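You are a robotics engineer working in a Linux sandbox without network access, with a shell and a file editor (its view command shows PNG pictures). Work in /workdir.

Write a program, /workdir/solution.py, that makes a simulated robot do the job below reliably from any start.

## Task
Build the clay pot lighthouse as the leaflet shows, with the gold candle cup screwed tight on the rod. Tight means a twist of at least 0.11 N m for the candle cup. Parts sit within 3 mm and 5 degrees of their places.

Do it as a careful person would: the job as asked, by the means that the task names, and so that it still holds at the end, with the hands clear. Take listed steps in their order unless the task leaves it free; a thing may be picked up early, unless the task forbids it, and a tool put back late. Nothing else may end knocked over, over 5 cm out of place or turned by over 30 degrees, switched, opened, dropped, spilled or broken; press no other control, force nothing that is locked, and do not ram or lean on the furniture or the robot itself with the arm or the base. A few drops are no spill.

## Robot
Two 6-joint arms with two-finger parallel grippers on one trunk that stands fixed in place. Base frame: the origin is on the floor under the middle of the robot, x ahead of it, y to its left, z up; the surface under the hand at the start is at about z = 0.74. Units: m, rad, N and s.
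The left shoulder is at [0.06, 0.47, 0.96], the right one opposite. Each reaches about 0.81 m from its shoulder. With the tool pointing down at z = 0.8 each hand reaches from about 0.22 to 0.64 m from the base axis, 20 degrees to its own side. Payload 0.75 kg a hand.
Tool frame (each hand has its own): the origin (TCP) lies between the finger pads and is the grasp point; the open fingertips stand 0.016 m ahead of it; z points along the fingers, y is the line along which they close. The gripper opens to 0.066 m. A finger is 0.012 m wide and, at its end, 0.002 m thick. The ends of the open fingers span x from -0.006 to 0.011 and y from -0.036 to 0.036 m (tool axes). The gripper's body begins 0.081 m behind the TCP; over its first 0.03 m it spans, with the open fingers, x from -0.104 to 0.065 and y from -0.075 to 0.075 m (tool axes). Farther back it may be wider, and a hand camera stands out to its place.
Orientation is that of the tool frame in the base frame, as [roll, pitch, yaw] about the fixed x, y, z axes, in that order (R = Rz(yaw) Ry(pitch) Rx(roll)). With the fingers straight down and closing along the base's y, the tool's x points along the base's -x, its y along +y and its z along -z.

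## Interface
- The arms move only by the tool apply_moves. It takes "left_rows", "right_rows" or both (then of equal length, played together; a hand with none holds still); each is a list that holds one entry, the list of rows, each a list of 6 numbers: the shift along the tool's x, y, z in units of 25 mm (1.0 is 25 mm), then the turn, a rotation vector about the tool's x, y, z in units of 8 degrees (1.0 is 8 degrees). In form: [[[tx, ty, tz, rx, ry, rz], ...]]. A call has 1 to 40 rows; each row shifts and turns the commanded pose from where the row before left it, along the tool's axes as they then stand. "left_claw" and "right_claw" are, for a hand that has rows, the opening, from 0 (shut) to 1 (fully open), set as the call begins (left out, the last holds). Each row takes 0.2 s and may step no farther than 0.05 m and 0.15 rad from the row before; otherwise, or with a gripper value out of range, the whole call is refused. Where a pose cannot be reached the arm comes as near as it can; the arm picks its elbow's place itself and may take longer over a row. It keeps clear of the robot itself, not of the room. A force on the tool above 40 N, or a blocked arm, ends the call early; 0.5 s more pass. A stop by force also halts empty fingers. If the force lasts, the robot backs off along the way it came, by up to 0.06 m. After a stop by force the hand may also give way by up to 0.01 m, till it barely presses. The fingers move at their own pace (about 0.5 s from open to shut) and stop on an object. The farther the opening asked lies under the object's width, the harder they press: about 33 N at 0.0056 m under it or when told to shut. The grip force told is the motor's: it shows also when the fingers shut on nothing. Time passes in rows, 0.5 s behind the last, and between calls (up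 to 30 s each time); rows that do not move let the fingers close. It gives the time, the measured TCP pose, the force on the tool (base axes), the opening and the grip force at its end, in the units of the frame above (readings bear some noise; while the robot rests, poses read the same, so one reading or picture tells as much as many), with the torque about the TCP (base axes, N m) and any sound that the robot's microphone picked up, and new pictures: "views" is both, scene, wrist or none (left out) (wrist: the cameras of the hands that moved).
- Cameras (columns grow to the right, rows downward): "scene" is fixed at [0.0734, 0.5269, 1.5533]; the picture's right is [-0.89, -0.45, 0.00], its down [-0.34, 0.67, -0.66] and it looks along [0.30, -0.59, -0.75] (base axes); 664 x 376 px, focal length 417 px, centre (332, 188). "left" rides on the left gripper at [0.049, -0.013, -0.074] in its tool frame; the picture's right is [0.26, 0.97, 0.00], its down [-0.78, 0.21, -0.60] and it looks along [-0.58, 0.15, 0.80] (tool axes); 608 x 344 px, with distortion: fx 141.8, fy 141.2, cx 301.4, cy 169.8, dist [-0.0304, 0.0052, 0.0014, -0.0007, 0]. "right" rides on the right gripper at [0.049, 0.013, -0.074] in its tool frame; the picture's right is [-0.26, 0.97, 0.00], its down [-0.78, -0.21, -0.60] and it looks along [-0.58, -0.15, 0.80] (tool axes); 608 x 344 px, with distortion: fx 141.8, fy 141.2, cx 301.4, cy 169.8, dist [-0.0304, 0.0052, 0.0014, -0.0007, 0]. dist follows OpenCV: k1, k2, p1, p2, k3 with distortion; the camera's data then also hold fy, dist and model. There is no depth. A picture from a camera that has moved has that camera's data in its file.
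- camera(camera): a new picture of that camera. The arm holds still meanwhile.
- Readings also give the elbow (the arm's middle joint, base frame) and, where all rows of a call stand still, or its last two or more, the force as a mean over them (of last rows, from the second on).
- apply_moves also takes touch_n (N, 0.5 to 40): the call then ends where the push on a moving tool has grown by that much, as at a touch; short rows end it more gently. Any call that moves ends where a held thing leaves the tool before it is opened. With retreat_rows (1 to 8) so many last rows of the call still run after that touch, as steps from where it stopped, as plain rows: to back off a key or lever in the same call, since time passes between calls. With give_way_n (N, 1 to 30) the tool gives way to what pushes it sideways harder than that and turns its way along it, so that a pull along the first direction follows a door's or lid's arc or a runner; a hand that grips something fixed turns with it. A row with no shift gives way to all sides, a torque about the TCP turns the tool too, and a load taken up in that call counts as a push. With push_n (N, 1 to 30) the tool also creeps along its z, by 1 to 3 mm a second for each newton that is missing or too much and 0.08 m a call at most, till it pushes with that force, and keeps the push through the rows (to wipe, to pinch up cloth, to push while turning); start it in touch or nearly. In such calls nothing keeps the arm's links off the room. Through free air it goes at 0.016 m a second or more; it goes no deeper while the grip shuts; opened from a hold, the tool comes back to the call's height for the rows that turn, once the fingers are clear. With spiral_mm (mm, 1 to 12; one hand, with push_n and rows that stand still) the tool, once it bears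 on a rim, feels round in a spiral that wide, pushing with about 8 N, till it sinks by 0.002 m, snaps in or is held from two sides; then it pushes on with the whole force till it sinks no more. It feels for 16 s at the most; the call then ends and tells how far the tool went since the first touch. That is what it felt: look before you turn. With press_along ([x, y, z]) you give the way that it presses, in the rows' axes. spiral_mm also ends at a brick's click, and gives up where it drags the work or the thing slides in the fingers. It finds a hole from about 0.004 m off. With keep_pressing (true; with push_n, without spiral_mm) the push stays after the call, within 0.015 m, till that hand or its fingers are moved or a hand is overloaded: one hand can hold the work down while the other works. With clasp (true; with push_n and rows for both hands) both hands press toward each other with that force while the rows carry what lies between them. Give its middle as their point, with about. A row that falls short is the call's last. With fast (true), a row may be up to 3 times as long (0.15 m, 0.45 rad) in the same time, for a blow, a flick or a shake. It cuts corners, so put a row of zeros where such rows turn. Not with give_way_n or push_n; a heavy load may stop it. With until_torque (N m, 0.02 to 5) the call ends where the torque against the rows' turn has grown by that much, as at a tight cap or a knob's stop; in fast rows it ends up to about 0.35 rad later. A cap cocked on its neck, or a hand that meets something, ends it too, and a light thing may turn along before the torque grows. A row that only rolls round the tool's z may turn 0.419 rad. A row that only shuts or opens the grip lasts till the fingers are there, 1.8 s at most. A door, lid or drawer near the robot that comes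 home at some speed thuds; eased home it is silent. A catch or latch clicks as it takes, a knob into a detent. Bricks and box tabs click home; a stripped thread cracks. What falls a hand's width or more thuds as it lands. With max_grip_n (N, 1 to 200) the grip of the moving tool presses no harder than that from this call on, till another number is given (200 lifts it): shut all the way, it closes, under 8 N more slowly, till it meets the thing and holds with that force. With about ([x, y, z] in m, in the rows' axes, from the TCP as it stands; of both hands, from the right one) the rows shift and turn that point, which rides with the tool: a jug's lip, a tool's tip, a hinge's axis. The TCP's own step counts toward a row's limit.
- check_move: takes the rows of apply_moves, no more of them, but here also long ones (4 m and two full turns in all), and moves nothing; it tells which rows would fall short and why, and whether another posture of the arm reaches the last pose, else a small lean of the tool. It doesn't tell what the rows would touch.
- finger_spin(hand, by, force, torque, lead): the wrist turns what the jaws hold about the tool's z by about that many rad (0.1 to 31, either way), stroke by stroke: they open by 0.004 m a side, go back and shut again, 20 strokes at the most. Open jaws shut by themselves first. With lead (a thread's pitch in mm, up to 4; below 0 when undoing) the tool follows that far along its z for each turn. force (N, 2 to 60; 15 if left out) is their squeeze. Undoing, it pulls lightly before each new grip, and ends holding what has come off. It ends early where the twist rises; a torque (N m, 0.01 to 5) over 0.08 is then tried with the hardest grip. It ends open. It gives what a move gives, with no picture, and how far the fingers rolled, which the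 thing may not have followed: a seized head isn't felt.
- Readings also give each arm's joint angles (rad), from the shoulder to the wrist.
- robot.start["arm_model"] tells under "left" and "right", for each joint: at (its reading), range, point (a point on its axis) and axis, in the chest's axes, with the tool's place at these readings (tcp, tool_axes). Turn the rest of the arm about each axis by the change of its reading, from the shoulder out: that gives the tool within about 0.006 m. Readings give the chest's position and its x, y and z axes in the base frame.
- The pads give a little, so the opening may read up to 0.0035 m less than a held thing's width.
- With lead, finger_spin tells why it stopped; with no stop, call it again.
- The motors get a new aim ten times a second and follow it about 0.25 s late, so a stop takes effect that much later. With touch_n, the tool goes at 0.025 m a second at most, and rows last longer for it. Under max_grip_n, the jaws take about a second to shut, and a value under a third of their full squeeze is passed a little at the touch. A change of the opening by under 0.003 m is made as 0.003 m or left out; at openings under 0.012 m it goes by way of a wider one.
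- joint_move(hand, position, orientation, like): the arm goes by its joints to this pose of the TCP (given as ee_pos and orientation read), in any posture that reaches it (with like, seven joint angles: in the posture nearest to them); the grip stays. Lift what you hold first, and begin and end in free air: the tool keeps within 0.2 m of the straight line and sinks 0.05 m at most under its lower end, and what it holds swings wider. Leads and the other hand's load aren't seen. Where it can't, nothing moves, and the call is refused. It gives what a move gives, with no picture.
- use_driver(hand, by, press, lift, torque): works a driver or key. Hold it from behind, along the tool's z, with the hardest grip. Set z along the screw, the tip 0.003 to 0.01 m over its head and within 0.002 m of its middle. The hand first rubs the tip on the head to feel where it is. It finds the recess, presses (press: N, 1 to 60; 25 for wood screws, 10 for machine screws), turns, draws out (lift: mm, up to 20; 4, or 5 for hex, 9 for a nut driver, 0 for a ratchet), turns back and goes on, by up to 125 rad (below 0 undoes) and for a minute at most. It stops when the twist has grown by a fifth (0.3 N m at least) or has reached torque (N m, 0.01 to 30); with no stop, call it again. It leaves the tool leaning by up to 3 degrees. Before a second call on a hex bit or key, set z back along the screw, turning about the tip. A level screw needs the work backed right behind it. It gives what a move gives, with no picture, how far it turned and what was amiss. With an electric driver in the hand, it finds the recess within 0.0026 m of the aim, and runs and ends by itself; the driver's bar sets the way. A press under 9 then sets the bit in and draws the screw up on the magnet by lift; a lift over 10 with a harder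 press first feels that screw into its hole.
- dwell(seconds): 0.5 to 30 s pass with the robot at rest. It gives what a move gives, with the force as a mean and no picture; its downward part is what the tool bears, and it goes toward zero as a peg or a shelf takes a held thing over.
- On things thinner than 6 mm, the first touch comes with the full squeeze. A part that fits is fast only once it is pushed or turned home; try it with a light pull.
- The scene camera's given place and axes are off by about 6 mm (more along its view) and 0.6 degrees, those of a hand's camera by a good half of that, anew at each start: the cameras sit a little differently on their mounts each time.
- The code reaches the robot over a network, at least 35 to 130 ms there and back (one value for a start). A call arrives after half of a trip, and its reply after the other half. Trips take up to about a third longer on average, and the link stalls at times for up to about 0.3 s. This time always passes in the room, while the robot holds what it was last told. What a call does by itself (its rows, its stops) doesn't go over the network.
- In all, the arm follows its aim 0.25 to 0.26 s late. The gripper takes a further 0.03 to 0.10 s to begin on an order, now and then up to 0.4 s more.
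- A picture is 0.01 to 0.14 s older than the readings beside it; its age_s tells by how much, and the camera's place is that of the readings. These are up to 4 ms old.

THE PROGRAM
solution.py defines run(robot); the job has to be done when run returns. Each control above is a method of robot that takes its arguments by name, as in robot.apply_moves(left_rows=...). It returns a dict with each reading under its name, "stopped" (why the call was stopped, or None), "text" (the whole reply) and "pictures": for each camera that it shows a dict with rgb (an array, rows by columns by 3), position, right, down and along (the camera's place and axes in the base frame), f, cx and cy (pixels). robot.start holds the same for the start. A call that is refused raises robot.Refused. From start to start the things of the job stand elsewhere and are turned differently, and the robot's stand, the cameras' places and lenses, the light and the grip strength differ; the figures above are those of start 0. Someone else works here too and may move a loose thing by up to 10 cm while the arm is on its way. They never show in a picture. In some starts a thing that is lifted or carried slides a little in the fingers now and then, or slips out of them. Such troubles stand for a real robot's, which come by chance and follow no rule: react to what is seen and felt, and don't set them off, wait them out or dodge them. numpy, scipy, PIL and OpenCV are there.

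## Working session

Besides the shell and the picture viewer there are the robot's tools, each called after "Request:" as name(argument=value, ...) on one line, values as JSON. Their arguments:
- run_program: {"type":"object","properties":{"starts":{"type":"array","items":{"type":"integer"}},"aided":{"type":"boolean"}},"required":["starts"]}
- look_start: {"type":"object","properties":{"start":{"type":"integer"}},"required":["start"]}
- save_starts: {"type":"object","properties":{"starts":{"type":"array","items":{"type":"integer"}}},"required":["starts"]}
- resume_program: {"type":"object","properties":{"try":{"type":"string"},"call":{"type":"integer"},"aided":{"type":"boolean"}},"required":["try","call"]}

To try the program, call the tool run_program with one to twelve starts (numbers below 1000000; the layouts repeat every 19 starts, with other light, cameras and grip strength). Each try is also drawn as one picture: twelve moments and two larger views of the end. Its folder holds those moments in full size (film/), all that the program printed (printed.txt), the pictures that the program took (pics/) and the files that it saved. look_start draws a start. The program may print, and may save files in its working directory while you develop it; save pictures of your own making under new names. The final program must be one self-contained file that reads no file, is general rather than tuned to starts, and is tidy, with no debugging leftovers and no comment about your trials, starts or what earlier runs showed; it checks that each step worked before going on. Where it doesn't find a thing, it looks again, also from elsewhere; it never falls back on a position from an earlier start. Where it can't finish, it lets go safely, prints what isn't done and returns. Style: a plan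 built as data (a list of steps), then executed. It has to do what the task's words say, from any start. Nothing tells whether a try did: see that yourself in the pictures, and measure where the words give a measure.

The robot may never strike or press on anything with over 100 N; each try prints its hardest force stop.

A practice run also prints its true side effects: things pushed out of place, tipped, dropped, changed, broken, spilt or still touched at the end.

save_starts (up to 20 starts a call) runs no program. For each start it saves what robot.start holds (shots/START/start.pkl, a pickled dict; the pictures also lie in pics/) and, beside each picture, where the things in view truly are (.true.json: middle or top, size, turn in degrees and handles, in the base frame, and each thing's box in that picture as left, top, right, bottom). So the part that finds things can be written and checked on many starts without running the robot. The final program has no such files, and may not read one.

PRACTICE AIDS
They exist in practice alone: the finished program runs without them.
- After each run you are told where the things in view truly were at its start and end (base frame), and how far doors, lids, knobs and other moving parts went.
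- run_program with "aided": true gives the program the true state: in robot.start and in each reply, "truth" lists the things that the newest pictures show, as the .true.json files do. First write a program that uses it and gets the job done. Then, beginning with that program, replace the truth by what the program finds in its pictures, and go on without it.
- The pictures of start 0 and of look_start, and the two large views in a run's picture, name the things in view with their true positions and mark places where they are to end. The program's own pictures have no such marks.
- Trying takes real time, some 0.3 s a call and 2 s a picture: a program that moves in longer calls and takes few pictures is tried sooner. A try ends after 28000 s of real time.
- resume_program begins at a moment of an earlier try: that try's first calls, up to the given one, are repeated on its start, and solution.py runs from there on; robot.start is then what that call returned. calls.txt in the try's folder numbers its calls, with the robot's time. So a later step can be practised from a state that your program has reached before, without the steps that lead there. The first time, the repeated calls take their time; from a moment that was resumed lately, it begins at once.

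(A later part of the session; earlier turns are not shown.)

```bash
cd /workdir && cat src/d_view.py src/e_map.py
```

```text
# ---------------------------------------------------------------- pictures

USUAL_SWELL = np.array([-0.28, 0, 0])


def camera_pose(picture):
    u, _, v = np.linalg.svd(np.array([picture["right"], picture["down"], picture["along"]], float).T)
    return Pose(np.array(picture["position"], float), u @ v)


class View:
    """A picture with its lens, its camera's pose and a mask of what the hands cover."""

    def __init__(self, picture, pose=None):
        self.pose = camera_pose(picture) if pose is None else pose
        self.raw = np.asarray(picture["rgb"], np.float32)
        self.image = cv2.GaussianBlur(255 * (self.raw / 255) ** 1.7, (0, 0), 0.6)
        self.focal = np.array([picture["f"], picture.get("fy", picture["f"])], float)
        self.centre = np.array([picture["cx"], picture["cy"]], float)
        self.dist = np.array(picture.get("dist", np.zeros(5)), float)
        self.mask = np.zeros(self.raw.shape[:2], np.uint8)
        colour = cv2.GaussianBlur(self.raw, (0, 0), 0.7) + 10
        self.level = colour[..., 1] - 10
        self.redness, self.blueness = np.log(colour[..., 0] / colour[..., 1]), np.log(colour[..., 2] / colour[..., 1])

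    def painted(self, paint):
        """Masks of the pixels of one colour, from a lenient reading of it to a strict one."""
        red, blue, level = self.redness, self.blueness, self.level
        grey = (red > -0.17) & (red < 0.25) & (blue < 0.14)
        return {"red": lambda: [(red > t) & (blue > -0.45) for t in (0.3, 0.55)],
                "blue": lambda: [blue > t for t in (0.06, 0.18)],
                "yellow": lambda: [(blue < -t) & (red < 0.5) for t in (0.24, 0.34, 0.48, 0.75)],
                "white": lambda: [grey & (level > 130) & (blue > -t) for t in (0.24, 0.17, 0.12, 0.08, 0.04)],
                "dark": lambda: [grey & (blue > -0.25) & (level < t) for t in (190, 150, 115)],
                "green": lambda: [(red < -0.17) & (blue < 0.02)]}[paint]()

    def silhouette(self, points):
        """The mask of the convex body with these corners."""
        mask = np.zeros_like(self.mask)
        if self.depth(points).min() > 0.01:
            cv2.fillConvexPoly(mask, cv2.convexHull(np.round(self.project(points) * 8).astype(np.int32)), 1, shift=3)
        return mask

    def depth(self, points):
        return (points - self.pose.p) @ self.pose.axis

    def project(self, points):
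        local = (points - self.pose.p) @ self.pose.R
        xy = local[..., :2] / np.maximum(local[..., 2:], 1e-4)
        xy /= np.maximum(np.linalg.norm(xy, axis=-1, keepdims=True) / 4, 1)
        x, y = xy[..., 0], xy[..., 1]
        k1, k2, p1, p2, k3 = self.dist
        rr = x * x + y * y
        gain = 1 + rr * (k1 + rr * (k2 + rr * k3))
        return np.stack([x * gain + 2 * p1 * x * y + p2 * (rr + 2 * x * x),
                         y * gain + 2 * p2 * x * y + p1 * (rr + 2 * y * y)], -1) * self.focal + self.centre

    def rays(self, pixels):
        lens = np.array([[self.focal[0], 0, self.centre[0]], [0, self.focal[1], self.centre[1]], [0, 0, 1]])
        xy = cv2.undistortPoints(np.asarray(pixels, float).reshape(-1, 1, 2), lens, self.dist)[:, 0]
        return unit(np.c_[xy, np.ones(len(xy))]) @ self.pose.R.T

    def pixel_size(self, point):
        """Metres that a pixel spans at a point."""
        return max(self.depth(point), 0.5 * length(point - self.pose.p)) / self.focal[0]

    def cover(self, corners, margin=2):
        """Masks the convex body with these corners."""
        pairs = np.array(list(itertools.combinations(corners, 2)))
        points = (pairs[:, :1] + np.linspace(0, 1, 9)[:, None] * (pairs[:, 1:] - pairs[:, :1])).reshape(-1, 3)
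        points = points[self.depth(points) > 4 * MM]
        if len(points) > 2:
            hull = cv2.convexHull(np.round(self.project(points)).astype(np.int32))
            cv2.fillConvexPoly(self.mask, hull, 1)
            cv2.polylines(self.mask, [hull], True, 1, 2 * margin + 1)

    def clear(self, pixels):
        rows, cols = self.mask.shape
        x, y = pixels[..., 0], pixels[..., 1]
        inside = (x > 2) & (x < cols - 3) & (y > 2) & (y < rows - 3)
        return inside & (self.mask[np.clip(y + 0.5, 0, rows - 1).astype(int),
                                   np.clip(x + 0.5, 0, cols - 1).astype(int)] == 0)

    def sample(self, pixels, image=None):
        grid = pixels.reshape(len(pixels), -1, 2).astype(np.float32)
        values = cv2.remap(self.image if image is None else image, grid, None, cv2.INTER_LINEAR,
                           borderMode=cv2.BORDER_REPLICATE)
        return values.reshape(*pixels.shape[:-1], -1)

    def edge_frames(self, points, tangents):
        """Pixels and normals of edge points, and how far a shift of each moves it along its normal."""
        steps = np.concatenate([tangents[None], np.tile(np.eye(3)[:, None], (1, len(points), 1))]) * 1e-5
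        pixels = self.project(points)
        moved = (self.project(points + steps) - pixels) / 1e-5
        normals = unit(moved[0])[:, ::-1] * [-1, 1]
        return pixels, normals, (moved[1:] * normals).sum(2).T

    def edges_near(self, pixels, normals, reach):
        """Offsets and contrasts of the edges that cross each normal within reach pixels."""
        s = np.arange(-reach - 1, reach + 1.01, 0.5)
        along = normals[:, ::-1] * [1, -1]
        grid = (pixels[:, None, None] + s[:, None, None] * normals[:, None, None]
                + np.array([-1.3, 0, 1.3])[:, None] * along[:, None, None])
        colour = self.sample(grid).mean(2)
        change = colour[:, 2:] - colour[:, :-2]
        g = np.linalg.norm(change - 0.5 * change.mean(2, keepdims=True), axis=2)
        before, mid, after = g[:, :-2], g[:, 1:-1], g[:, 2:]
        offsets = s[2:-2] + 0.25 * (before - after) / np.minimum(before - 2 * mid + after, -1e-6)
        peak = (mid >= before) & (mid > after)
        return np.where(peak, offsets, 0), np.where(peak, mid, 0)


def align(rows, offsets, contrast, weight, info, pull, widths):
    """Fits linear rows to the edges found, under a Gaussian prior, narrowing the tolerance.
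    Gives the step, and each row's matched offset and share."""
    x = np.zeros(rows.shape[1])
    strength = contrast ** 2 / (contrast ** 2 + 6.0 ** 2) * np.sqrt(contrast / (contrast.max(1, keepdims=True) + 1e-6))
    for width in widths:
        odds = strength * np.exp(-0.5 * ((offsets - (rows @ x)[:, None]) / width) ** 2)
        total = odds.sum(1) + 1e-9
        target = (odds * offsets).sum(1) / total
        share = total / (total + 0.12)
        w = weight * share / max(width, 0.5) ** 2
        x = np.linalg.solve(rows.T @ (rows * w[:, None]) + info, rows.T @ (w * target) + pull)
    return x, target, share


@dataclass
class Sighting:
    """What one picture tells about the pose of one thing; support is the share of its rim that
    met an edge, detail how closely all its lines did."""
    pose: Pose
    info: np.ndarray
    pull: np.ndarray
    support: float
    detail: float


def visible_outline(view, shape, pose, blockers, spacing=2.0):
    middle = pose([0, 0, shape.height / 2])
    points, tangents, side = shape.outline(pose, view.pose.p, spacing * view.pixel_size(middle))
    keep = view.clear(view.project(points)) & (view.depth(points) > 0.02)
    for other, other_pose in blockers:
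        if keep.any():
            keep[keep] = ~other.hides(other_pose, points[keep], view.pose.p)
    return points[keep], tangents[keep], side[keep]


def fit_outline(view, shape, start, prior, cov, blockers, reaches=(5, 3, 2, 2)):
    """Lays a shape's outline on the picture's edges. The last three unknowns take up
    the blur's swelling and a common shift of the edges."""
    pose, extra = start, USUAL_SWELL
    info = np.zeros((9, 9))
    info[:6, :6], info[6:, 6:] = np.linalg.inv(cov), np.diag([0.15 ** -2, 0.1 ** -2, 0.1 ** -2])
    for reach in reaches:
        points, tangents, side = visible_outline(view, shape, pose, blockers)
        if np.count_nonzero(side) < 10:
            return None
        pixels, normals, gain = view.edge_frames(points, tangents)
        offsets, contrast = view.edges_near(pixels, normals, reach)
        rows = np.c_[gain, np.cross(points - pose.p, gain), side, normals]
        offsets = offsets - (rows[:, 6:] @ extra)[:, None]
        weight = np.where(side == 0, 0.4, 1.0)
        widths = np.geomspace(reach / 2, max(reach / 5, 0.5), 4)
        x, target, share = align(rows, offsets, contrast, weight, info,
                                 info @ np.r_[pose.to(prior), USUAL_SWELL - extra], widths)
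        pose, extra = pose.nudged(x), extra + x[6:]
    error = target - rows @ x
    w = weight * share / 0.5 ** 2
    H, g = rows.T @ (rows * w[:, None]), rows.T @ (w * error)
    H[6:, 6:] += info[6:, 6:]
    g[6:] += info[6:, 6:] @ (USUAL_SWELL - extra)
    drop = H[:6, 6:] @ np.linalg.inv(H[6:, 6:])
    met = (share > 0.6) & (abs(error) < 0.8)
    return Sighting(pose, H[:6, :6] - drop @ H[6:, :6], g[:6] - drop @ g[6:], met[side != 0].mean(),
                    np.mean(share * np.exp(-2 * error ** 2)))


def best_shift(view, shape, pose, cov, blockers):
    """Slides the outline over the picture, as far as the pose is in doubt, to where it meets most edges."""
    points, tangents, side = visible_outline(view, shape, pose, blockers, 3.0)
    if np.count_nonzero(side) < 8:
        return pose
    middle = points.mean(0)
    axes = np.array(across(unit(middle - view.pose.p)))
    lateral = axes @ carry_over(middle - pose.p)[:3]
    spread = lateral @ cov @ lateral.T
    size = view.pixel_size(middle)
    span = min(3 * np.sqrt(np.linalg.eigvalsh(spread)[1]), 24 * size)
    if span < 2.5 * size:
        return pose
    ticks = np.linspace(-span, span, 2 * int(span / size / 1.5) + 3)
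    grid = np.stack(np.meshgrid(ticks, ticks), -1).reshape(-1, 2)
    _, normals, _ = view.edge_frames(points, tangents)
    pixels = view.project(points + (grid @ axes)[:, None])
    along = normals[:, ::-1] * [1, -1]
    cross, parallel = (np.linalg.norm(view.sample(pixels + 1.5 * d) - view.sample(pixels - 1.5 * d), axis=2)
                       for d in (normals, along))
    score = np.where(view.clear(pixels), (cross - parallel) / (cross + parallel + 20), 0.15)
    score = np.average(score, axis=1, weights=np.where(side == 0, 0.4, 1.0))
    doubt = ((grid @ np.linalg.inv(spread)) * grid).sum(1)
    return pose.shifted(grid[np.argmax(score - 0.008 * doubt)] @ axes)


def calibrate_mount(arm, pictures):
    """Finds the camera's true place on the hand from the edges of the open fingers."""
    share = [(i, (k + 0.5) / n) for i, n in enumerate((24, 4, 16)) for k in range(n)]
    one = np.array([FINGER_EDGES[i, 0] + t * (FINGER_EDGES[i, 1] - FINGER_EDGES[i, 0]) for i, t in share])
    ways = unit(np.array([FINGER_EDGES[i, 1] - FINGER_EDGES[i, 0] for i, _ in share]))
    mirror = np.array([1, -1, 1])
    one = one + [0, arm.width / 2, 0]
    points, tangents = np.vstack([one, one * mirror]), np.vstack([ways, ways * mirror])
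    core = np.array([3 * MM, arm.width / 2 + 4 * MM, -10 * MM])
    cores = np.repeat([core, core * mirror], len(one), 0)
    weight = np.tile([3.0 if i == 1 else 1.0 for i, _ in share], 2)
    given = arm.mount
    views = [View(picture, given) for picture in pictures]
    for view in views:
        view.image = cv2.GaussianBlur(view.raw, (0, 0), 0.6)
    pixels, normals, _ = views[0].edge_frames(points, tangents)
    normals = normals * np.sign(((pixels - views[0].project(cores)) * normals).sum(1))[:, None]
    shifts = np.stack(np.meshgrid(*[np.arange(-12, 12.1, 1.2) * MM] * 3), -1).reshape(-1, 3)
    pixels = views[0].project(points - shifts[:, None])
    score = 0
    for view in views:
        light = np.log(cv2.GaussianBlur(view.image.max(2), (0, 0), 1.0) + 20)
        step = view.sample(pixels + 1.5 * normals, light) - view.sample(pixels - 1.5 * normals, light)
        score = score + np.minimum(step[..., 0], 0.6) @ weight
    mount = given.shifted(shifts[np.argmax(score)])
    info = np.diag(np.repeat([0.004, 0.004], 3) ** -2.0)
    for reach in (4, 3, 2, 2):
        found = []
        for view in views:
            view.pose = mount
            pixels, normals, gain = view.edge_frames(points, tangents)
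            found.append((-np.c_[gain, np.cross(points - mount.p, gain)], *view.edges_near(pixels, normals, reach)))
        rows, offsets, contrast = (np.vstack(column) for column in zip(*found))
        x, _, _ = align(rows, offsets, contrast, 2.0, info, info @ mount.to(given), np.geomspace(reach / 2, 0.5, 4))
        mount = mount.nudged(x)
    arm.mount = mount


# ---------------------------------------------------------------- what is where

TABLE_TOP, BOARD_TOP = 0.740, 0.749
BOARD_HALF = np.array([0.28, 0.26])
LEAFLET_FOOT, LEAFLET_HALF, LEAFLET_TOP = 0.078, 0.21, np.array([0.271, 0, 0.265])
VIEW_SIGMA = np.array([0.4 * MM] * 3 + [0.1 * DEG] * 3)
# How far the flaws of an arm drift while its joints turn by one radian.
DRIFT_SIGMA = np.r_[0, 0, 0, np.full(3, 0.002), np.full(3, 0.7 * MM), np.zeros(10)]


def spread(shift, turn):
    return np.diag(np.r_[np.broadcast_to(shift, 3), np.broadcast_to(turn, 3)] ** 2.0)


@dataclass(eq=False)
class Thing:
    name: str
    slot: slice
    pose: Pose = None
    holder: Arm = None
    built: bool = False
    upset: bool = False
    missed: int = 0

    @property
    def shape(self):
        return SHAPES[self.name]

    def where(self):
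        return self.holder.true_pose() @ self.pose if self.holder else self.pose

    def point(self, height):
        return self.where()([0, 0, height])

    def middle(self):
        return self.point(self.shape.height / 2)


class World:
    """A Kalman filter over the flaws of both arms and the poses of all parts.
    A held part's pose is kept in the frame of the hand that holds it."""

    def __init__(self, arms):
        self.arms = arms
        self.board = None
        n = len(FLAW_SIGMA)
        self.slots = {arm.name: slice(i * n, (i + 1) * n) for i, arm in enumerate(arms)}
        self.postures = {arm.name: arm.q for arm in arms}
        self.things = {name: Thing(name, slice(2 * n + 6 * i, 2 * n + 6 * i + 6)) for i, name in enumerate(SHAPES)}
        self.base = self.things["base"]
        self.size = 2 * n + 6 * len(SHAPES) + 6
        self.eye = slice(self.size - 6, self.size)
        self.cov = np.diag(np.r_[FLAW_SIGMA, FLAW_SIGMA, np.ones(self.size - 2 * n)] ** 2)
        for arm in arms:
            rows = np.zeros((3, self.size))
            typical = Pose(arm.shoulder + [0.33, 0.3 * arm.sign, -0.12], tool_axes(0, 0))
            rows[:, self.slots[arm.name]] = arm.flaw_jacobian(arm.inverse(typical))[:3]
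            self.measure(rows, np.zeros(3), np.full(3, 7 * MM))

    def known(self):
        return [thing for thing in self.things.values() if thing.pose is not None]

    def tower(self):
        return [self.base] + [thing for thing in self.known() if thing.built]

    def held(self, arm):
        return [thing for thing in self.known() if thing.holder is arm]

    def other(self, arm):
        return self.arms[arm is self.arms[0]]

    def reset(self, slot, cov):
        self.cov[slot, :] = self.cov[:, slot] = 0
        self.cov[slot, slot] = cov

    def put(self, thing, pose, cov, holder=None):
        thing.pose = holder.true_pose().inverse() @ pose if holder else pose
        thing.holder, thing.built, thing.missed = holder, False, 0
        self.reset(thing.slot, cov)

    def loosen(self, things, shift, turn=0.0):
        """Allows for the things having moved together, turning about the first."""
        rows = np.zeros((self.size, 6))
        for thing in things:
            rows[thing.slot] = carry_over(thing.pose.p - things[0].pose.p)
        self.cov += rows @ spread(shift, turn) @ rows.T

    def update(self, rows, info, pull, view=None):
        cross = self.cov @ rows.T
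        blend = np.linalg.inv(np.eye(len(info)) + info @ rows @ cross)
        x = cross @ blend @ pull
        self.cov -= cross @ blend @ info @ cross.T
        self.cov = (self.cov + self.cov.T) / 2
        before = view.arm.true_pose() @ view.arm.mount if view else None
        for arm in self.arms:
            arm.flaws = arm.flaws + x[self.slots[arm.name]]
        for thing in self.known():
            thing.pose = thing.pose.nudged(x[thing.slot])
        if view:
            view.pose = view.pose.nudged(x[self.eye]).nudged(before.to(view.arm.true_pose() @ view.arm.mount))

    def measure(self, rows, error, sigma):
        self.update(rows, np.diag(sigma ** -2.0), error / sigma ** 2)

    def rest(self, thing, height):
        """Tells the filter that a thing stands level at that height."""
        rows = np.zeros((3, self.size))
        rows[:, thing.slot] = np.eye(6)[2:5]
        error = np.r_[height - thing.pose.p[2], rotvec(swing(thing.pose.axis, UP))[:2]]
        self.measure(rows, error, np.array([0.3 * MM, 0.1 * DEG, 0.1 * DEG]))

    def tie(self, thing, height, play):
        """Tells the filter that a thing sits on the base's axis at that height, within its play."""
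        rows = np.zeros((5, self.size))
        rows[:, thing.slot] = np.eye(6)[:5]
        rows[:, self.base.slot] = -carry_over(height * UP)[:5]
        error = np.r_[self.base.point(height) - thing.pose.p, rotvec(swing(thing.pose.axis, self.base.pose.axis))[:2]]
        self.measure(rows, error, np.array([play, play, 0.6 * MM, 0.5 * DEG, 0.5 * DEG]))

    def ground(self, p):
        """The height of the surface under a point, how far it lies outside the board, and which way is out."""
        local = self.board.inverse()(p)[:2]
        i = np.argmax(abs(local) - BOARD_HALF)
        beyond = abs(local[i]) - BOARD_HALF[i]
        return BOARD_TOP if beyond < 0 else TABLE_TOP, beyond, self.board.R[:, i] * np.sign(local[i])

    def on_edge(self, shape, p):
        return -0.015 < self.ground(p)[1] < shape.radius + 0.02

    def lay(self, thing, pose, doubt):
        """Enters a thing as lying on the board or the table, about there."""
        self.put(thing, pose, spread(doubt, 8 * DEG))
        height, edge = self.ground(thing.middle())[0], self.on_edge(thing.shape, thing.middle())
        if not edge and angle(pose.axis, UP) < 20 * DEG:
            self.rest(thing, height)
        else:
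            rows = np.zeros((1, self.size))
            rows[0, thing.slot][2] = 1
            error = (TABLE_TOP + 2 * MM if edge else height) - pose(thing.shape.body)[:, 2].min()
            self.measure(rows, np.array([error]), np.array([4 * MM]))

    def open_view(self, picture, arm):
        view = View(picture, arm.true_pose() @ arm.mount)
        view.arm = arm
        view.flaw_rows = {hand.name: hand.flaw_jacobian() for hand in self.arms}
        self.reset(self.eye, np.diag(VIEW_SIGMA ** 2))
        for hand in self.arms:
            slot, turned = self.slots[hand.name], length((hand.q - self.postures[hand.name])[:5])
            self.cov[slot, slot] += np.diag(DRIFT_SIGMA ** 2 * turned)
            self.postures[hand.name] = hand.q
            tool = hand.true_pose()
            for hull in hand.finger_hulls():
                view.cover(tool(hull), 2 if hand is arm else 3)
            if hand is not arm:
                for hull in hand.body_hulls():
                    view.cover(hull)
        return view

    def relative_rows(self, view, thing):
        """How the state moves a thing against the view's camera."""
        rows = np.zeros((6, self.size))
        at = thing.where().p
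        rows[:, thing.slot] = np.kron(np.eye(2), thing.holder.true_pose().R) if thing.holder else np.eye(6)
        if thing.holder is view.arm:
            return rows
        rows[:, self.eye] = -carry_over(at - view.pose.p)
        for arm, sign in ((thing.holder, 1), (view.arm, -1)):
            if arm:
                rows[:, self.slots[arm.name]] = sign * carry_over(at - arm.true_pose().p) @ view.flaw_rows[arm.name]
        return rows

    def seen_pose(self, view, thing):
        if thing.holder is view.arm:
            return view.pose @ view.arm.mount.inverse() @ thing.pose
        return thing.where()

    def blockers(self, view, thing):
        way = unit(thing.middle() - view.pose.p)
        near = []
        for other in self.known():
            if other is not thing:
                room = sum(np.hypot(t.shape.radius, t.shape.height / 2) for t in (thing, other))
                if length(np.cross(other.middle() - view.pose.p, way)) < room:
                    near.append((other.shape, self.seen_pose(view, other)))
        return near

    def in_view(self, view, thing):
        """The share of a thing's rim that should show in a view."""
        way = thing.middle() - view.pose.p
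        if angle(way, view.pose.axis) > 62 * DEG or length(way) > 0.3 + 7 * thing.shape.radius:
            return 0
        pose = self.seen_pose(view, thing)
        whole = thing.shape.outline(pose, view.pose.p, 4 * view.pixel_size(thing.middle()))[2]
        shown = visible_outline(view, thing.shape, pose, self.blockers(view, thing), 4)[2]
        return np.count_nonzero(shown) / max(np.count_nonzero(whole), 1)

    def sight(self, view, thing, doubt=spread(0.4 * MM, 0.3 * DEG)):
        """Looks for a thing where it is expected. Gives the sighting, if enough of it shows."""
        pose = self.seen_pose(view, thing)
        rows = self.relative_rows(view, thing)
        cov = rows @ self.cov @ rows.T + doubt
        blockers = self.blockers(view, thing)
        start = best_shift(view, thing.shape, pose, cov, blockers)
        return fit_outline(view, thing.shape, start, pose, 2 * cov, blockers)

    def accept(self, view, thing, sighting):
        """Takes a sighting into the filter, unless it is poor or at odds with the rest."""
        if sighting is None or sighting.support < 0.6:
            return False
        rows = self.relative_rows(view, thing)
        expected = self.seen_pose(view, thing)
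        found = Pose(sighting.pose.p, swing(expected.axis, sighting.pose.axis) @ expected.R)
        pull = sighting.pull + sighting.info @ expected.to(found)
        cov = rows @ self.cov @ rows.T
        step = np.linalg.solve(np.linalg.inv(cov) + sighting.info, pull)
        sighting.surprise = float(step @ np.linalg.solve(cov, step))
        if sighting.surprise > 30:
            return False
        self.update(rows, sighting.info, pull, view)
        thing.missed = 0
        return True
```

```bash
cd /workdir && cat src/e_search.py src/f_move.py src/g_room.py
```

```text
# ---------------------------------------------------------------- finding things

WORK_AREA = np.array([[0.19, -0.62], [0.74, 0.62]])
KERNEL = np.ones((3, 3), np.uint8)
FAIR_MARK = 1.15


def on_level(origin, rays, height):
    return origin + rays * ((height - origin[2]) / np.minimum(rays[..., 2:], -1e-3))


def in_work_area(points):
    return np.all((points[..., :2] > WORK_AREA[0]) & (points[..., :2] < WORK_AREA[1]), -1)


def floor_votes(view):
    """Points at the board's height, each with a vote: for where it is green, against where it is light."""
    rows, cols = np.mgrid[2:view.mask.shape[0]:4, 2:view.mask.shape[1]:4].reshape(2, -1)
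    green = view.painted("green")[0][rows, cols]
    rays = view.rays(np.c_[cols, rows])
    keep = (view.mask[rows, cols] == 0) & (green | (view.level[rows, cols] > 150)) & (rays[:, 2] < -0.45)
    return np.c_[on_level(view.pose.p, rays[keep], BOARD_TOP), np.where(green[keep], 1.0, -1.0)]


def fit_board(votes, cell=4 * MM):
    """Lays the stretch of board before the leaflet where it holds most green and least else."""
    size = np.round(np.array([BOARD_HALF[0] + LEAFLET_FOOT, 2 * BOARD_HALF[1]]) / cell).astype(int)
    edges = [np.arange(0, 0.9, cell), np.arange(-0.8, 0.8, cell)]
    best, board = 0, None
    for yaw in np.arange(-15, 15.1, 1) * DEG:
        turned = votes[:, :3] @ rot_z(yaw)
        total = cv2.integral(np.histogram2d(turned[:, 0], turned[:, 1], edges, weights=votes[:, 3])[0])
        total = total[size[0]:] - total[:-size[0]]
        total = total[:, size[1]:] - total[:, :-size[1]]
        if total.max() > best:
            best, (i, j) = total.max(), np.unravel_index(total.argmax(), total.shape)
            board = Pose(rot_z(yaw) @ [edges[0][i] + BOARD_HALF[0], edges[1][j] + BOARD_HALF[1], BOARD_TOP], rot_z(yaw))
    if board is None:
        raise Halt("the green board is not in sight")
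    return board


def leaflet_mask(world, view):
    ends = np.linspace([LEAFLET_FOOT + 0.005, 0, 0], LEAFLET_TOP, 8)
    face = world.board(np.vstack([ends + [0, y, 0] for y in np.linspace(-LEAFLET_HALF, LEAFLET_HALF, 9)]))
    face = face[view.depth(face) > 0.03]
    return view.silhouette(face) if len(face) > 2 else 0


def patches(world, view, thing, hidden):
    """Convex masks of the patches of a thing's colour that have about its size, each with its middle."""
    found = []
    for mask in view.painted(thing.shape.paint):
        mask = cv2.morphologyEx((mask & (hidden == 0)).astype(np.uint8), cv2.MORPH_OPEN, KERNEL)
        for contour in cv2.findContours(mask, cv2.RETR_EXTERNAL, cv2.CHAIN_APPROX_SIMPLE)[0]:
            hull = cv2.convexHull(contour)
            if cv2.contourArea(hull) < 40 or cv2.contourArea(contour) < 0.3 * cv2.contourArea(hull):
                continue
            patch = cv2.fillConvexPoly(np.zeros_like(mask), hull, 1)
            ray = view.rays(centroid(patch))[0]
            point = on_level(view.pose.p, ray, BOARD_TOP + 0.015)
            if not in_work_area(point) or angle(ray, view.pose.axis) > 62 * DEG or ray[2] > -0.4:
                continue
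            if world.board.inverse()(point)[0] > LEAFLET_FOOT + 0.03 and world.ground(point)[1] < -0.05:
                continue
            usual = view.silhouette(upright(point - 0.015 * UP)(thing.shape.body)).sum()
            if 0.3 * usual < patch.sum() < 2.4 * usual and all(overlap(patch, other, hidden) < 0.9 for other, _ in found):
                found.append((patch, point))
    return found


def centroid(mask):
    moments = cv2.moments(mask, True)
    return np.array([moments["m10"], moments["m01"]]) / max(moments["m00"], 1)


def overlap(a, b, hidden):
    """Intersection over union of two masks, where the view is free."""
    free = hidden == 0
    return np.count_nonzero(a & b & free) / max(np.count_nonzero((a | b) & free), 1)


def resting_axes(world, thing, p):
    """The axes with which a thing can rest at a place, each with a mark for how unusual it is."""
    axes = [(UP, 0)]
    if world.on_edge(thing.shape, p):
        axes += [(np.cos(t) * UP + np.sin(t) * world.ground(p)[2], 0.02) for t in np.array([13, 24, 38, 52]) * DEG]
    if thing.upset:
        axes += [(-UP, 0.1)] * (thing.name not in ("tube", "base"))
        axes += [(np.cos(t) * UP + np.sin(t) * heading(a), 0.06)
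                 for t in thing.shape.side_tilts for a in np.arange(12) * np.pi / 6]
    return axes


def search(world, view, thing):
    """Looks for a loose thing anywhere in a view. Gives the poses found, each behind its mark, the best first."""
    shape = thing.shape
    others = [other for other in world.known() if other is not thing and not other.missed]
    hidden = view.mask | leaflet_mask(world, view)
    for other in others:
        if other.shape.paint == shape.paint:
            hidden = hidden | cv2.dilate(view.silhouette(world.seen_pose(view, other)(other.shape.body)), KERNEL)
    guesses = []
    for patch, point in patches(world, view, thing, hidden):
        floor, middle = world.ground(point)[0], centroid(patch)
        doubt = 0
        if shape.paint == "dark":
            knob = np.count_nonzero(view.painted("yellow")[1] & patch) > 0.015 * patch.sum()
            doubt = 0.25 * (knob != (thing.name == "roof"))
        for axis, odd in resting_axes(world, thing, point):
            pose = upright([0, 0, 0], axis)
            body = pose(shape.body)
            centre = body.mean(0)
            height = floor - body[:, 2].min() + centre[2]
            pose = pose.shifted(on_level(view.pose.p, view.rays(middle)[0], height) - centre)
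            shown = view.silhouette(pose(shape.body)) & (hidden == 0)
            if shown.any():
                ends = on_level(view.pose.p, view.rays([centroid(shown), middle]), height)
                pose = pose.shifted(ends[1] - ends[0])
                fit = overlap(view.silhouette(pose(shape.body)), patch, hidden)
                guesses.append((fit - odd / 2 - doubt, odd, doubt, pose, patch))
    found = []
    for _, odd, doubt, pose, patch in sorted(guesses, key=lambda guess: -guess[0])[:10]:
        blockers = [(other.shape, world.seen_pose(view, other)) for other in others
                    if length(other.middle() - pose.p) < 0.25]
        cov = spread([8 * MM, 8 * MM, 4 * MM], (6 if odd else 2) * DEG)
        sighting = fit_outline(view, shape, pose, pose, cov, blockers)
        if sighting and sighting.support > 0.6 and not any(clash(thing, sighting.pose, other) for other in others):
            outline = view.silhouette(sighting.pose(shape.body))
            shown = np.count_nonzero(outline & (hidden == 0)) / max(outline.sum(), 1)
            mark = overlap(outline, patch, hidden) + sighting.detail - odd - doubt - 2 * max(0, 0.8 - shown)
            found.append((mark, sighting.pose))
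    return sorted((entry for entry in found if entry[0] > FAIR_MARK), key=lambda entry: -entry[0])


def clash(thing, pose, other):
    """Whether a thing at that pose would take the place of another."""
    apart = pose(thing.shape.body).mean(0) - other.where()(other.shape.body).mean(0)
    return not other.holder and length(apart[:2]) < 0.6 * (thing.shape.radius + other.shape.radius)


def track(world, view, thing):
    """Follows a thing in a view, also where it has shifted or was moved. Tells whether it was seen."""
    share = world.in_view(view, thing)
    if share < 0.15:
        return False
    if world.accept(view, thing, world.sight(view, thing)):
        return True
    if share < (0.3 if thing.holder else 0.6):
        return False
    shift, turn = (4 * MM, 6 * DEG) if thing.holder else (np.array([6, 6, 0.5]) * MM, 0.2 * DEG)
    sighting = world.sight(view, thing, spread(shift, turn))
    if sighting and sighting.support > 0.75:
        world.loosen(world.tower() if thing in world.tower() and not thing.holder else [thing], shift, turn)
        if world.accept(view, thing, sighting):
            return True
    thing.missed += 1
    if thing.holder or thing.built or thing is world.base and len(world.tower()) > 1:
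        return False
    return refind(world, view, thing, FAIR_MARK + 0.2)


def refind(world, view, thing, least=FAIR_MARK):
    """Enters a loose thing anew where a view shows it best. Tells whether it does."""
    found = search(world, view, thing)
    if not found or found[0][0] < least:
        return False
    world.lay(thing, found[0][1], 0.01)
    return world.accept(view, thing, world.sight(view, thing))


def map_out(world, shots):
    """Enters the board and the missing things from shots, each an arm, its picture and the readings of both arms."""
    now = [(arm.q, arm.width) for arm in world.arms]

    def views():
        for eye, picture, readings in shots:
            for arm, reading in zip(world.arms, readings):
                arm.q, arm.width = reading
            yield world.open_view(picture, eye)
        for arm, reading in zip(world.arms, now):
            arm.q, arm.width = reading

    if world.board is None:
        world.board = fit_board(np.vstack([floor_votes(view) for view in views()]))
    wanted = [thing for thing in world.things.values() if thing.pose is None]
    found = [(mark, thing, pose) for view in views() for thing in wanted for mark, pose in search(world, view, thing)]
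    backed = [(mark + 0.1 * sum(min(m - FAIR_MARK, 0.4) for m, t, p in found if t is thing and length(p.p - pose.p) < 0.035),
               thing, pose) for mark, thing, pose in found]
    for _, thing, pose in sorted(backed, key=lambda entry: -entry[0]):
        if thing.pose is None and not any(clash(thing, pose, other) for other in world.known()):
            world.lay(thing, pose, 0.015)
    for view in views():
        for thing in sorted(world.known(), key=lambda thing: angle(thing.middle() - view.pose.p, view.pose.axis)):
            if world.in_view(view, thing) > 0.4:
                world.accept(view, thing, world.sight(view, thing))
    if len(wanted) == len(world.things):
        world.board = fit_board(np.vstack([floor_votes(view) for view in views()]))


# ---------------------------------------------------------------- moving

class Driver:
    """Sends the arms along paths, making up for the friction in their joints."""

    def __init__(self, robot):
        self.robot = robot
        self.arms = [Arm(name, robot.start) for name in ("left", "right")]

    def take(self, reply):
        for arm in self.arms:
            arm.take(reply)
        return reply

    def play(self, arm, commands, claw=None, **options):
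        """Plays joint commands as rows. Halts if they don't run to their end."""
        if claw is not None:
            options[arm.name + "_claw"] = float(np.clip(claw / FULL_OPENING, 0, 1))
        rows, at = [], arm.aim
        for pose in map(arm.forward, commands):
            step = at.inverse() @ pose
            n = int(max(length(step.p) / 0.048, length(rotvec(step.R)) / 0.145)) + 1
            for k in range(n):
                step = at.inverse() @ at.nudged(at.to(pose) / (n - k))
                shift, turn = np.round(step.p, 4), np.round(rotvec(step.R), 4)
                at = at @ Pose(shift, rot(turn))
                rows.append(([float(v) for v in (*(shift / 0.025), *(turn / (8 * DEG)))], at))
        for first in range(0, len(rows), 40):
            part = rows[first:first + 40]
            reply = self.take(self.robot.apply_moves(**{arm.name + "_rows": [[row for row, _ in part]]}, **options))
            trouble = reply["stopped"] or next((key for key in reply if "out of reach" in key), None)
            if trouble:
                raise Stop(trouble, arm)
            arm.aim = part[-1][1]

    def resume(self, arm, command=None):
        """Gives an arm whose call was stopped a known command again, by default one that leaves it relaxed."""
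        arm.aim = arm.forward(arm.q + arm.lag(arm.q, np.zeros(6)) if command is None else command)
        self.take(self.robot.joint_move(hand=arm.name, position=arm.aim.p.tolist(), like=arm.joints,
                                        orientation=Rotation.from_matrix(arm.aim.R).as_euler("xyz").tolist()))

    def follow(self, arm, path, learn=True, **options):
        """Leads the joints through a list of readings, each command ahead by the joint's lag."""
        commands, before = [], arm.q
        lead = arm.command() - arm.q
        way = np.zeros(6)
        for i, q in enumerate(path):
            going = abs(q - before) > 0.4e-3
            way = np.where(going, np.sign(q - before), way)
            lead = np.where(going, arm.lag(q, way), lead)
            if i == 0 and len(path) > 1:
                commands.append(before + lead)
            before = np.where(going, q, before)
            commands.append(q + lead)
        self.play(arm, commands, **options)
        if learn:
            miss = np.clip(commands[-1] - arm.q - arm.lag(arm.q, way), -0.02, 0.02)
            for sign in (1, -1):
                arm.learnt[sign] += 0.5 * miss * (way == sign)

    def glide(self, arm, goal, step=0.01, **options):
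        """Takes the tool to a pose on the straight way."""
        start = arm.true_pose()
        twist = start.to(goal)
        n = int(max(length(twist[:3]) / step, length(twist[3:]) / (5 * step))) + 1
        path = [arm.solve(start.nudged(twist * (k + 1) / n)) for k in range(n)]
        if any(q is None for q in path):
            raise Halt("a pose is out of reach")
        self.follow(arm, path, **options)

    def sweep(self, arm, corners, speed, **options):
        """Goes through a list of readings on straight ways in joint space, easing to a stop."""
        path = [corners[0]] + [q for a, b in zip(corners, corners[1:]) for q in joint_line(a, b, speed)]
        ease = [path[-2] + share * (path[-1] - path[-2]) for share in (0.6, 0.88, 1)]
        self.follow(arm, path[1:-1] + ease, learn=False, **options)

    def trim(self, arm, point, goal, sideways, upways):
        """Brings a point that rides with the hand to a goal: its height by the shoulder, the rest by
        the wrist, whose joints have the least friction. Tells whether it came within the tolerances."""
        local = arm.true_pose().inverse()(point)
        for tries_left in range(6, -1, -1):
            point = arm.true_pose()(local)
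            error = goal - point
            joints = [3, 4, 1] if abs(error[2]) > upways else [3, 4]
            if len(joints) == 2 and length(error[:2]) < sideways:
                return True
            if tries_left:
                q = arm.q.copy()
                q[joints] += np.linalg.solve(arm.point_jacobian(point)[:len(joints), joints], error[:len(joints)])
                self.follow(arm, [q])
        return False

    def relax(self, arm, joints=slice(None)):
        """Sets the commands to the middle of the joints' friction, so that nothing creeps or presses."""
        command = arm.command()
        command[joints] = (arm.q + arm.lag(arm.q, np.zeros(6)))[joints]
        self.play(arm, [command])

    def roll(self, arm, to, step=0.14, **options):
        """Turns the wrist alone, to an angle that grows clockwise."""
        start = arm.command()
        end = np.r_[start[:5], arm.sign * to]
        self.play(arm, np.linspace(start, end, int(abs(end[5] - start[5]) / step) + 2)[1:], **options)

    def claw(self, arm, width, **options):
        self.play(arm, [arm.command()] * 5, claw=width, **options)

    def pictures(self, arms):
        """New pictures of these hands' cameras, taken at rest."""
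        still = {arm.name + "_rows": [[[0.0] * 6]] for arm in arms}
        return self.take(self.robot.apply_moves(views="wrist", **still))["pictures"]


# ---------------------------------------------------------------- keeping clear

# Balls (x, y, z, radius) that fill a finger, y counted from its pad, and the hand.
FINGER_BALLS = np.array([(-1, 1, 15, 1.5), (7.5, 1, 15, 1.5), (-4, 3, 2, 3), (8, 5, 2, 5), (-9, 6, -14, 5),
                         (10, 9, -14, 8), (-14, 11, -32, 9), (10, 14, -32, 14), (-13, 18, -56, 16),
                         (16, 18, -56, 18)]) * MM
HAND_BALLS = np.array([(x, y, -98, 19) for x in (-14, 14) for y in (-58, -29, 0, 29, 58)]
                      + [(49, 0, -76, 24), (45, 0, -104, 24), (-50, 0, -106, 26), (-80, 0, -106, 28),
                         (0, 0, -128, 38), (0, 0, -164, 36), (0, 0, -200, 42)]) * MM


class Post:
    """An obstacle in the shape of a cylinder."""

    def __init__(self, pose, radius, height):
        self.pose, self.radius, self.height = pose, radius, height

    def distance(self, points):
        local = (points - self.pose.p) @ self.pose.R
        out = np.hypot(local[..., 0], local[..., 1]) - self.radius
        up = abs(local[..., 2] - self.height / 2) - self.height / 2
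        return np.hypot(np.maximum(out, 0), np.maximum(up, 0)) + np.minimum(np.maximum(out, up), 0)


class Block:
    """An obstacle bounded by planes, each a point and an outward normal in the block's frame."""

    def __init__(self, pose, faces):
        points, normals = np.array(faces, float).transpose(1, 0, 2)
        self.normals = unit(normals) @ pose.R.T
        self.offsets = (pose(points) * self.normals).sum(1)

    def distance(self, points):
        return (points @ self.normals.T - self.offsets).max(-1)


def posts_of(thing):
    pose, shape = thing.where(), thing.shape
    return [Post(pose @ upright([0, 0, low]), radius, high - low) for radius, low, high in shape.posts]


class Room:
    """The obstacles that one arm has to keep clear of, with the other arm at the given readings."""

    def __init__(self, world, arm, postures=None, skip=()):
        self.arm, other = arm, world.other(arm)
        board, origin = world.board or upright([0.45, 0, BOARD_TOP]), upright([0, 0, 0])
        (a, b), sides = BOARD_HALF, [((0, 0.21, 0), (0, 1, 0)), ((0, -0.21, 0), (0, -1, 0))]
        self.floor = [Block(origin, [((0, 0, TABLE_TOP), UP)]),
                      Block(board, [((0, 0, 0), UP), ((a, b, 0), (0, 1, 0)), ((-a, -b, 0), (-1, 0, 0)),
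                                    ((-a, -b, 0), (0, -1, 0))])]
        self.solids = [Block(origin, [((0.2, 0, 0.835), UP), ((0.2, 0, 0.835), (1, 0, 0))]),
                       Block(board, [((0.075, 0, 0), (-0.265, 0, 0.193)), ((0, 0, 0.27), UP)] + sides)]
        for thing in world.known():
            if not thing.holder and thing not in skip:
                self.solids += posts_of(thing)
        self.load = [thing for thing in world.held(arm) if thing not in skip]
        self.rivals = [balls_of(other, q, FULL_OPENING, world.held(other))
                       for q in ([other.q] if postures is None else postures)]

    def gaps(self, q, width=FULL_OPENING):
        """The least distances of the arm, with its load, from anything that stands about and from the floor."""
        centres, radii = balls_of(self.arm, q, width, self.load)
        about, floor = ([(solid.distance(centres) - radii).min() for solid in group] for group in (self.solids, self.floor))
        about += [(cdist(centres, others) - radii[:, None] - sizes).min() - 5 * MM for others, sizes in self.rivals]
        return min(about), min(floor)

    def gap(self, q):
        return min(self.gaps(q, self.arm.width if self.load else FULL_OPENING))

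    def route(self, goal, margin=0.025):
        """Readings by which the arm gets to the goal through free air, or None."""
        arm = self.arm
        nodes = [arm.q, goal]
        for end in (arm.q, goal):
            pose = arm.true_pose(end)
            back = -heading(arm.bearing(pose.p))
            nodes += [arm.solve(pose.shifted(rise * UP + draw * back))
                      for rise, draw in ((0.04, 0), (0.09, 0.02), (0.15, 0.05), (0.02, 0.06), (0.08, 0.1))]
        for pan in np.linspace(arm.sign * arm.q[0], arm.sign * goal[0], 3):
            nodes += [arm.solve(Pose(arm.shoulder * [1, 1, 0] + far * heading(pan) + z * UP, tool_axes(pan, 15 * DEG)))
                      for far in (0.28, 0.38, 0.48) for z in (0.93, 1.02, 1.12)]
        nodes = [q for q in nodes if q is not None]
        slack = [self.gap(q) for q in nodes[:2]]
        nodes = np.array(nodes[:2] + [q for q in nodes[2:] if self.gap(q) > min(margin, min(slack) + 5 * MM)])
        ends = [arm.true_pose(q).p for q in nodes[:2]]

        def free(a, b):
            for q in joint_line(nodes[a], nodes[b], 0.05):
                p = arm.true_pose(q).p
                if self.gap(q) < min(margin, *(g + 0.15 * length(p - e) - 2 * MM for g, e in zip(slack, ends))):
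                    return False
            return True

        cost, checked = cdist(nodes * JOINT_PACE, nodes * JOINT_PACE) + 0.1, set()
        while True:
            total, before = dijkstra(cost, indices=1, return_predecessors=True)
            if not np.isfinite(total[0]):
                return None
            way = [0]
            while way[-1] != 1:
                way.append(before[way[-1]])
            for a, b in zip(way, way[1:]):
                if (a, b) not in checked and not free(a, b):
                    cost[a, b] = cost[b, a] = 0
                    break
                checked.add((a, b))
            else:
                return nodes[way]


def balls_of(arm, q, width, load):
    """Centres and radii of balls that fill the arm and what it holds."""
    tool = arm.true_pose(q)
    elbow, wrist, _ = arm.chain(q)
    finger = FINGER_BALLS + [0, width / 2, 0, 0]
    balls = np.vstack([finger, finger * [1, -1, 1, 1], HAND_BALLS]
                      + [np.c_[thing.pose(thing.shape.hull), np.zeros(len(thing.shape.hull))] for thing in load])
    links = elbow + np.linspace(0, 0.85, 6)[:, None] * (wrist - elbow)
    return np.vstack([tool(balls[:, :3]), links]), np.r_[balls[:, 3], np.full(len(links), 0.045)]
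```

```bash
cd /workdir && cat src/h_plan.py src/j_run.py
```

```text
# ---------------------------------------------------------------- choosing grasps and places

@dataclass
class Grip:
    """How a part is held: the fingertips' height over its foot and its width there, in mm, and the squeeze."""
    tip: float
    width: float
    force: float


GRIPS = {"base": Grip(110, 5.5, 30), "red": Grip(46, 49, 12), "white": Grip(34, 43, 12), "blue": Grip(27, 38.4, 12),
         "saucer": Grip(4.8, 58.6, 12), "cup": Grip(15, 42.3, 12), "candle": Grip(11.5, 37.4, 12),
         "tube": Grip(45, 50.3, 8), "roof": Grip(30, 16.4, 12)}
LEANS = np.array([5, 10, 15, 20, 25, 30, 36]) * DEG
STEEP_LEANS = np.array([-10, 0, 43, 50, 58, 66]) * DEG
PICK_TURNS = np.array([0, 15, -15, 30, -30, 50, -50, 70, -70, 90, -90, 115, -115]) * DEG
ALL_TURNS = np.arange(-180, 180, 12) * DEG
PLACE_TURNS = PICK_TURNS[:7]
RELEASE = 0.016
UPRIGHT_REACH = 0.55


@dataclass
class Way:
    """An arm, its tool's pose in a part's frame, and the azimuth from which it comes."""
    score: float = -np.inf
    arm: Arm = None
    grasp: Pose = None
    azimuth: float = 0.0

    def tool(self, stand):
        return upright(stand.p, stand.axis) @ Pose(np.zeros(3), rot_z(self.azimuth)) @ self.grasp


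def grasp_of(thing, lean):
    """The planned grasp: by the middle of the fingertips or, without lean, on the wrist's axis."""
    R = tool_axes(0, lean)
    return Pose(GRIPS[thing.name].tip * MM * UP - R @ [3 * MM * (lean != 0), 0, 16 * MM], R)


def grasp_in_hand(thing):
    grasp = thing.pose.inverse()
    return Pose(np.zeros(3), rot_z(np.arctan2(grasp.R[0, 1], grasp.R[1, 1]))) @ grasp


def comfort(room, poses, width):
    """How well an arm does at the worst of these poses, by its room to spare and its joints' range."""
    worst = np.inf
    for pose in poses:
        q = room.arm.solve(pose)
        if q is None:
            return -np.inf
        about, floor = room.gaps(q, width)
        if about < 2.5 * MM or floor < 0.8 * MM:
            return -np.inf
        slack = np.minimum(q - JOINT_LOW, JOINT_HIGH - q).min()
        worst = min(worst, min(about / 0.012, 1) + np.sqrt(min(slack / 0.4, 1)) - 0.25 * abs(q[3]))
    return worst


def best_way(room, grasp, stands, turns, width):
    ways = [Way(0, room.arm, grasp, room.arm.bearing(stands[0].p) + turn) for turn in turns]
    for way, turn in zip(ways, turns):
        way.score = comfort(room, map(way.tool, stands), width) - 0.1 * abs(turn)
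    return max(ways, key=lambda way: way.score)


def headroom(thing, pose):
    """How far the hand has to rise from its grasp to be over a thing."""
    return pose(thing.shape.hull)[:, 2].max() - pose([0, 0, GRIPS[thing.name].tip * MM])[2]


def pick_stands(thing, pose):
    """A thing where it lies and where it is once lifted."""
    return [pose, pose.shifted(max(headroom(thing, pose) + 0.045, 0.07) * UP)]


class Planner:
    """Finds ways to take one thing up and to set it down."""

    def __init__(self, world, thing):
        self.world, self.thing = world, thing
        self.rooms = {arm.name: Room(world, arm, postures=[], skip=[thing]) for arm in world.arms}

    def picks(self, pose, upright_only=False):
        tilted = angle(pose.axis, UP) > 25 * DEG
        leans = [0] if upright_only else np.r_[LEANS, STEEP_LEANS] if tilted else LEANS
        ways = []
        for room, lean in itertools.product(self.rooms.values(), leans):
            way = best_way(room, grasp_of(self.thing, lean), pick_stands(self.thing, pose),
                           ALL_TURNS if tilted else PICK_TURNS, FULL_OPENING)
            way.score -= 0.5 * abs(lean - 15 * DEG)
            ways += [way] * bool(np.isfinite(way.score))
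        return ways

    def place(self, arm, grasp, stands):
        width = min(GRIPS[self.thing.name].width * MM + RELEASE, FULL_OPENING)
        return best_way(self.rooms[arm.name], grasp, stands, PLACE_TURNS, width)

    def transfer(self, picks, stands):
        """The best of the picks after which the thing can be taken through these stands, and its score."""
        best = (-np.inf, None)
        for pick in picks:
            scores = pick.score, self.place(pick.arm, pick.grasp, stands).score
            best = max(best, (0.6 * min(scores) + 0.2 * sum(scores), pick), key=lambda entry: entry[0])
        return best

    def free_spots(self, shunned=()):
        """Spots on the board with room for the thing and a hand, those that both arms reach best first."""
        world, radius = self.world, self.thing.shape.radius
        spots = board_grid(world, radius + 0.02, 0.02)
        room = np.full(len(spots), 0.06)
        for other in world.known():
            if other is not self.thing and not other.holder:
                need = 0.09 if other is world.base else other.shape.radius + 0.02
                room = np.minimum(room, distances(spots, other.middle()) - radius - need)
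        for p in shunned:
            room = np.minimum(room, distances(spots, p) - radius - 0.1)
        reach = np.max([distances(spots, arm.shoulder) for arm in world.arms], 0)
        order = [i for i in np.argsort(reach - 2 * room) if room[i] > 0]
        kept = []
        for i in order:
            if all(length(spots[i] - spot) > 0.035 for spot in kept):
                kept.append(spots[i])
        return kept

    def relay(self, picks, stands=None, upright_only=False, shunned=()):
        """A pick and a spot to set the thing down on, from which it can be taken on through the stands."""
        best = (-np.inf, None, None)
        for spot in self.free_spots(shunned):
            onward = self.transfer(self.picks(upright(spot), upright_only), stands)[0] if stands else np.inf
            if onward > best[0]:
                score, pick = self.transfer(picks, pick_stands(self.thing, upright(spot)))
                best = max(best, (min(score, onward), pick, spot), key=lambda entry: entry[0])
            if best[0] > 1.5:
                break
        return best


def distances(points, p):
    return np.linalg.norm((points - p)[..., :2], axis=-1)


def board_grid(world, margin, step):
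    """Points on the free stretch of the board, that far from its edges, the leaflet and the robot's stand."""
    xs = np.arange(margin - BOARD_HALF[0], LEAFLET_FOOT - margin, step)
    ys = np.arange(margin - BOARD_HALF[1], BOARD_HALF[1] - margin, step)
    points = world.board(np.array([(x, y, 0) for x in xs for y in ys]))
    return points[points[:, 0] > 0.225 + margin]


def crowding(world, sites):
    """For each loose part, by how much it lies too near these sites of the base."""
    return {thing: thing.shape.radius + 0.078 - distances(sites, thing.middle())
            for thing in world.known() if thing not in world.tower() and not thing.holder}


def choose_site(world):
    """A place near the base's own at which a hand reaches the rod's top from straight above."""
    sites = board_grid(world, 0.072, 0.008)
    reach = np.array([distances(sites, arm.shoulder) for arm in world.arms])
    cup_reach = np.array([distances(world.things["cup"].pose.p, arm.shoulder) for arm in world.arms])
    cost = (14 * distances(sites, world.base.pose.p) + 30 * np.maximum(reach.min(0) - 0.515, 0)
            + 15 * np.maximum(reach.max(0) - 0.61, 0) + 0.4 * (cup_reach[reach.argmin(0)] > UPRIGHT_REACH))
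    for lack in crowding(world, sites).values():
        cost += 1.0 * (lack > -3 * MM) + 15 * np.clip(lack + 0.03, 0, 0.03)
    return sites[np.argmin(cost + 100 * (reach.min(0) > UPRIGHT_REACH - 0.012))]


def lookout(world, arm, target, postures):
    """Readings at which a hand's camera sees a point from the side, clear of the other arm's postures."""
    room, ahead = Room(world, arm, postures), np.array([-np.sin(44 * DEG), 0, np.cos(44 * DEG)])
    choices = itertools.product((0.19, 0.21, 0.235, 0.26, 0.3), (42, 35, 28, 20, 12), PLACE_TURNS[:5])
    for far, lean, turn in sorted(choices, key=lambda c: c[0] - 0.0015 * c[1] + 0.04 * abs(c[2])):
        R = tool_axes(arm.bearing(target) + turn, lean * DEG)
        q = arm.solve(Pose(target - R @ (arm.mount.p * [1, 0, 1] + far * ahead), R))
        if q is not None and room.gap(q) > 0.025:
            return q
    raise Halt("there is no place to watch from")


# ---------------------------------------------------------------- the plan

ROD_TOP = 161.5
PLAN = [
    ("find the parts", Builder.survey),
    ("set up the base", Builder.site),
    ("put on the red pot", Builder.mount, Fit("red", "base", ROD_TOP, 53, 20, 0.7)),
    ("put on the white pot", Builder.mount, Fit("white", "base", ROD_TOP, 45, 68, 0.7)),
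    ("put on the blue pot", Builder.mount, Fit("blue", "base", ROD_TOP, 37, 108, 0.7)),
    ("put on the saucer", Builder.mount, Fit("saucer", "base", ROD_TOP, 0, 148, 0.7)),
    ("start the cup on the rod", Builder.mount, Fit("cup", "base", ROD_TOP, 0, 157.5, 0.3, threaded=True)),
    ("screw the cup tight", Builder.screw),
    ("put the candle in the cup", Builder.mount, Fit("candle", "cup", 23.3, 0, 166, 0.7)),
    ("put the tube over the candle", Builder.mount, Fit("tube", "cup", 23.3, 0, 151, 1.2)),
    ("put the roof on the tube", Builder.mount, Fit("roof", "tube", 61.2, 0, 202.4, 1.5)),
]
ATTEMPTS = 5


def run(robot):
    builder = Builder(robot)
    for number, (title, action, *arguments) in enumerate(PLAN):
        halt = None
        for _ in range(ATTEMPTS):
            try:
                if halt:
                    builder.recover(halt)
                action(builder, *arguments)
                break
            except Halt as trouble:
                halt = trouble
                print(f"{title}: {halt}")
        else:
            print("Not done:", "; ".join(step[0] for step in PLAN[number:]))
            return
```

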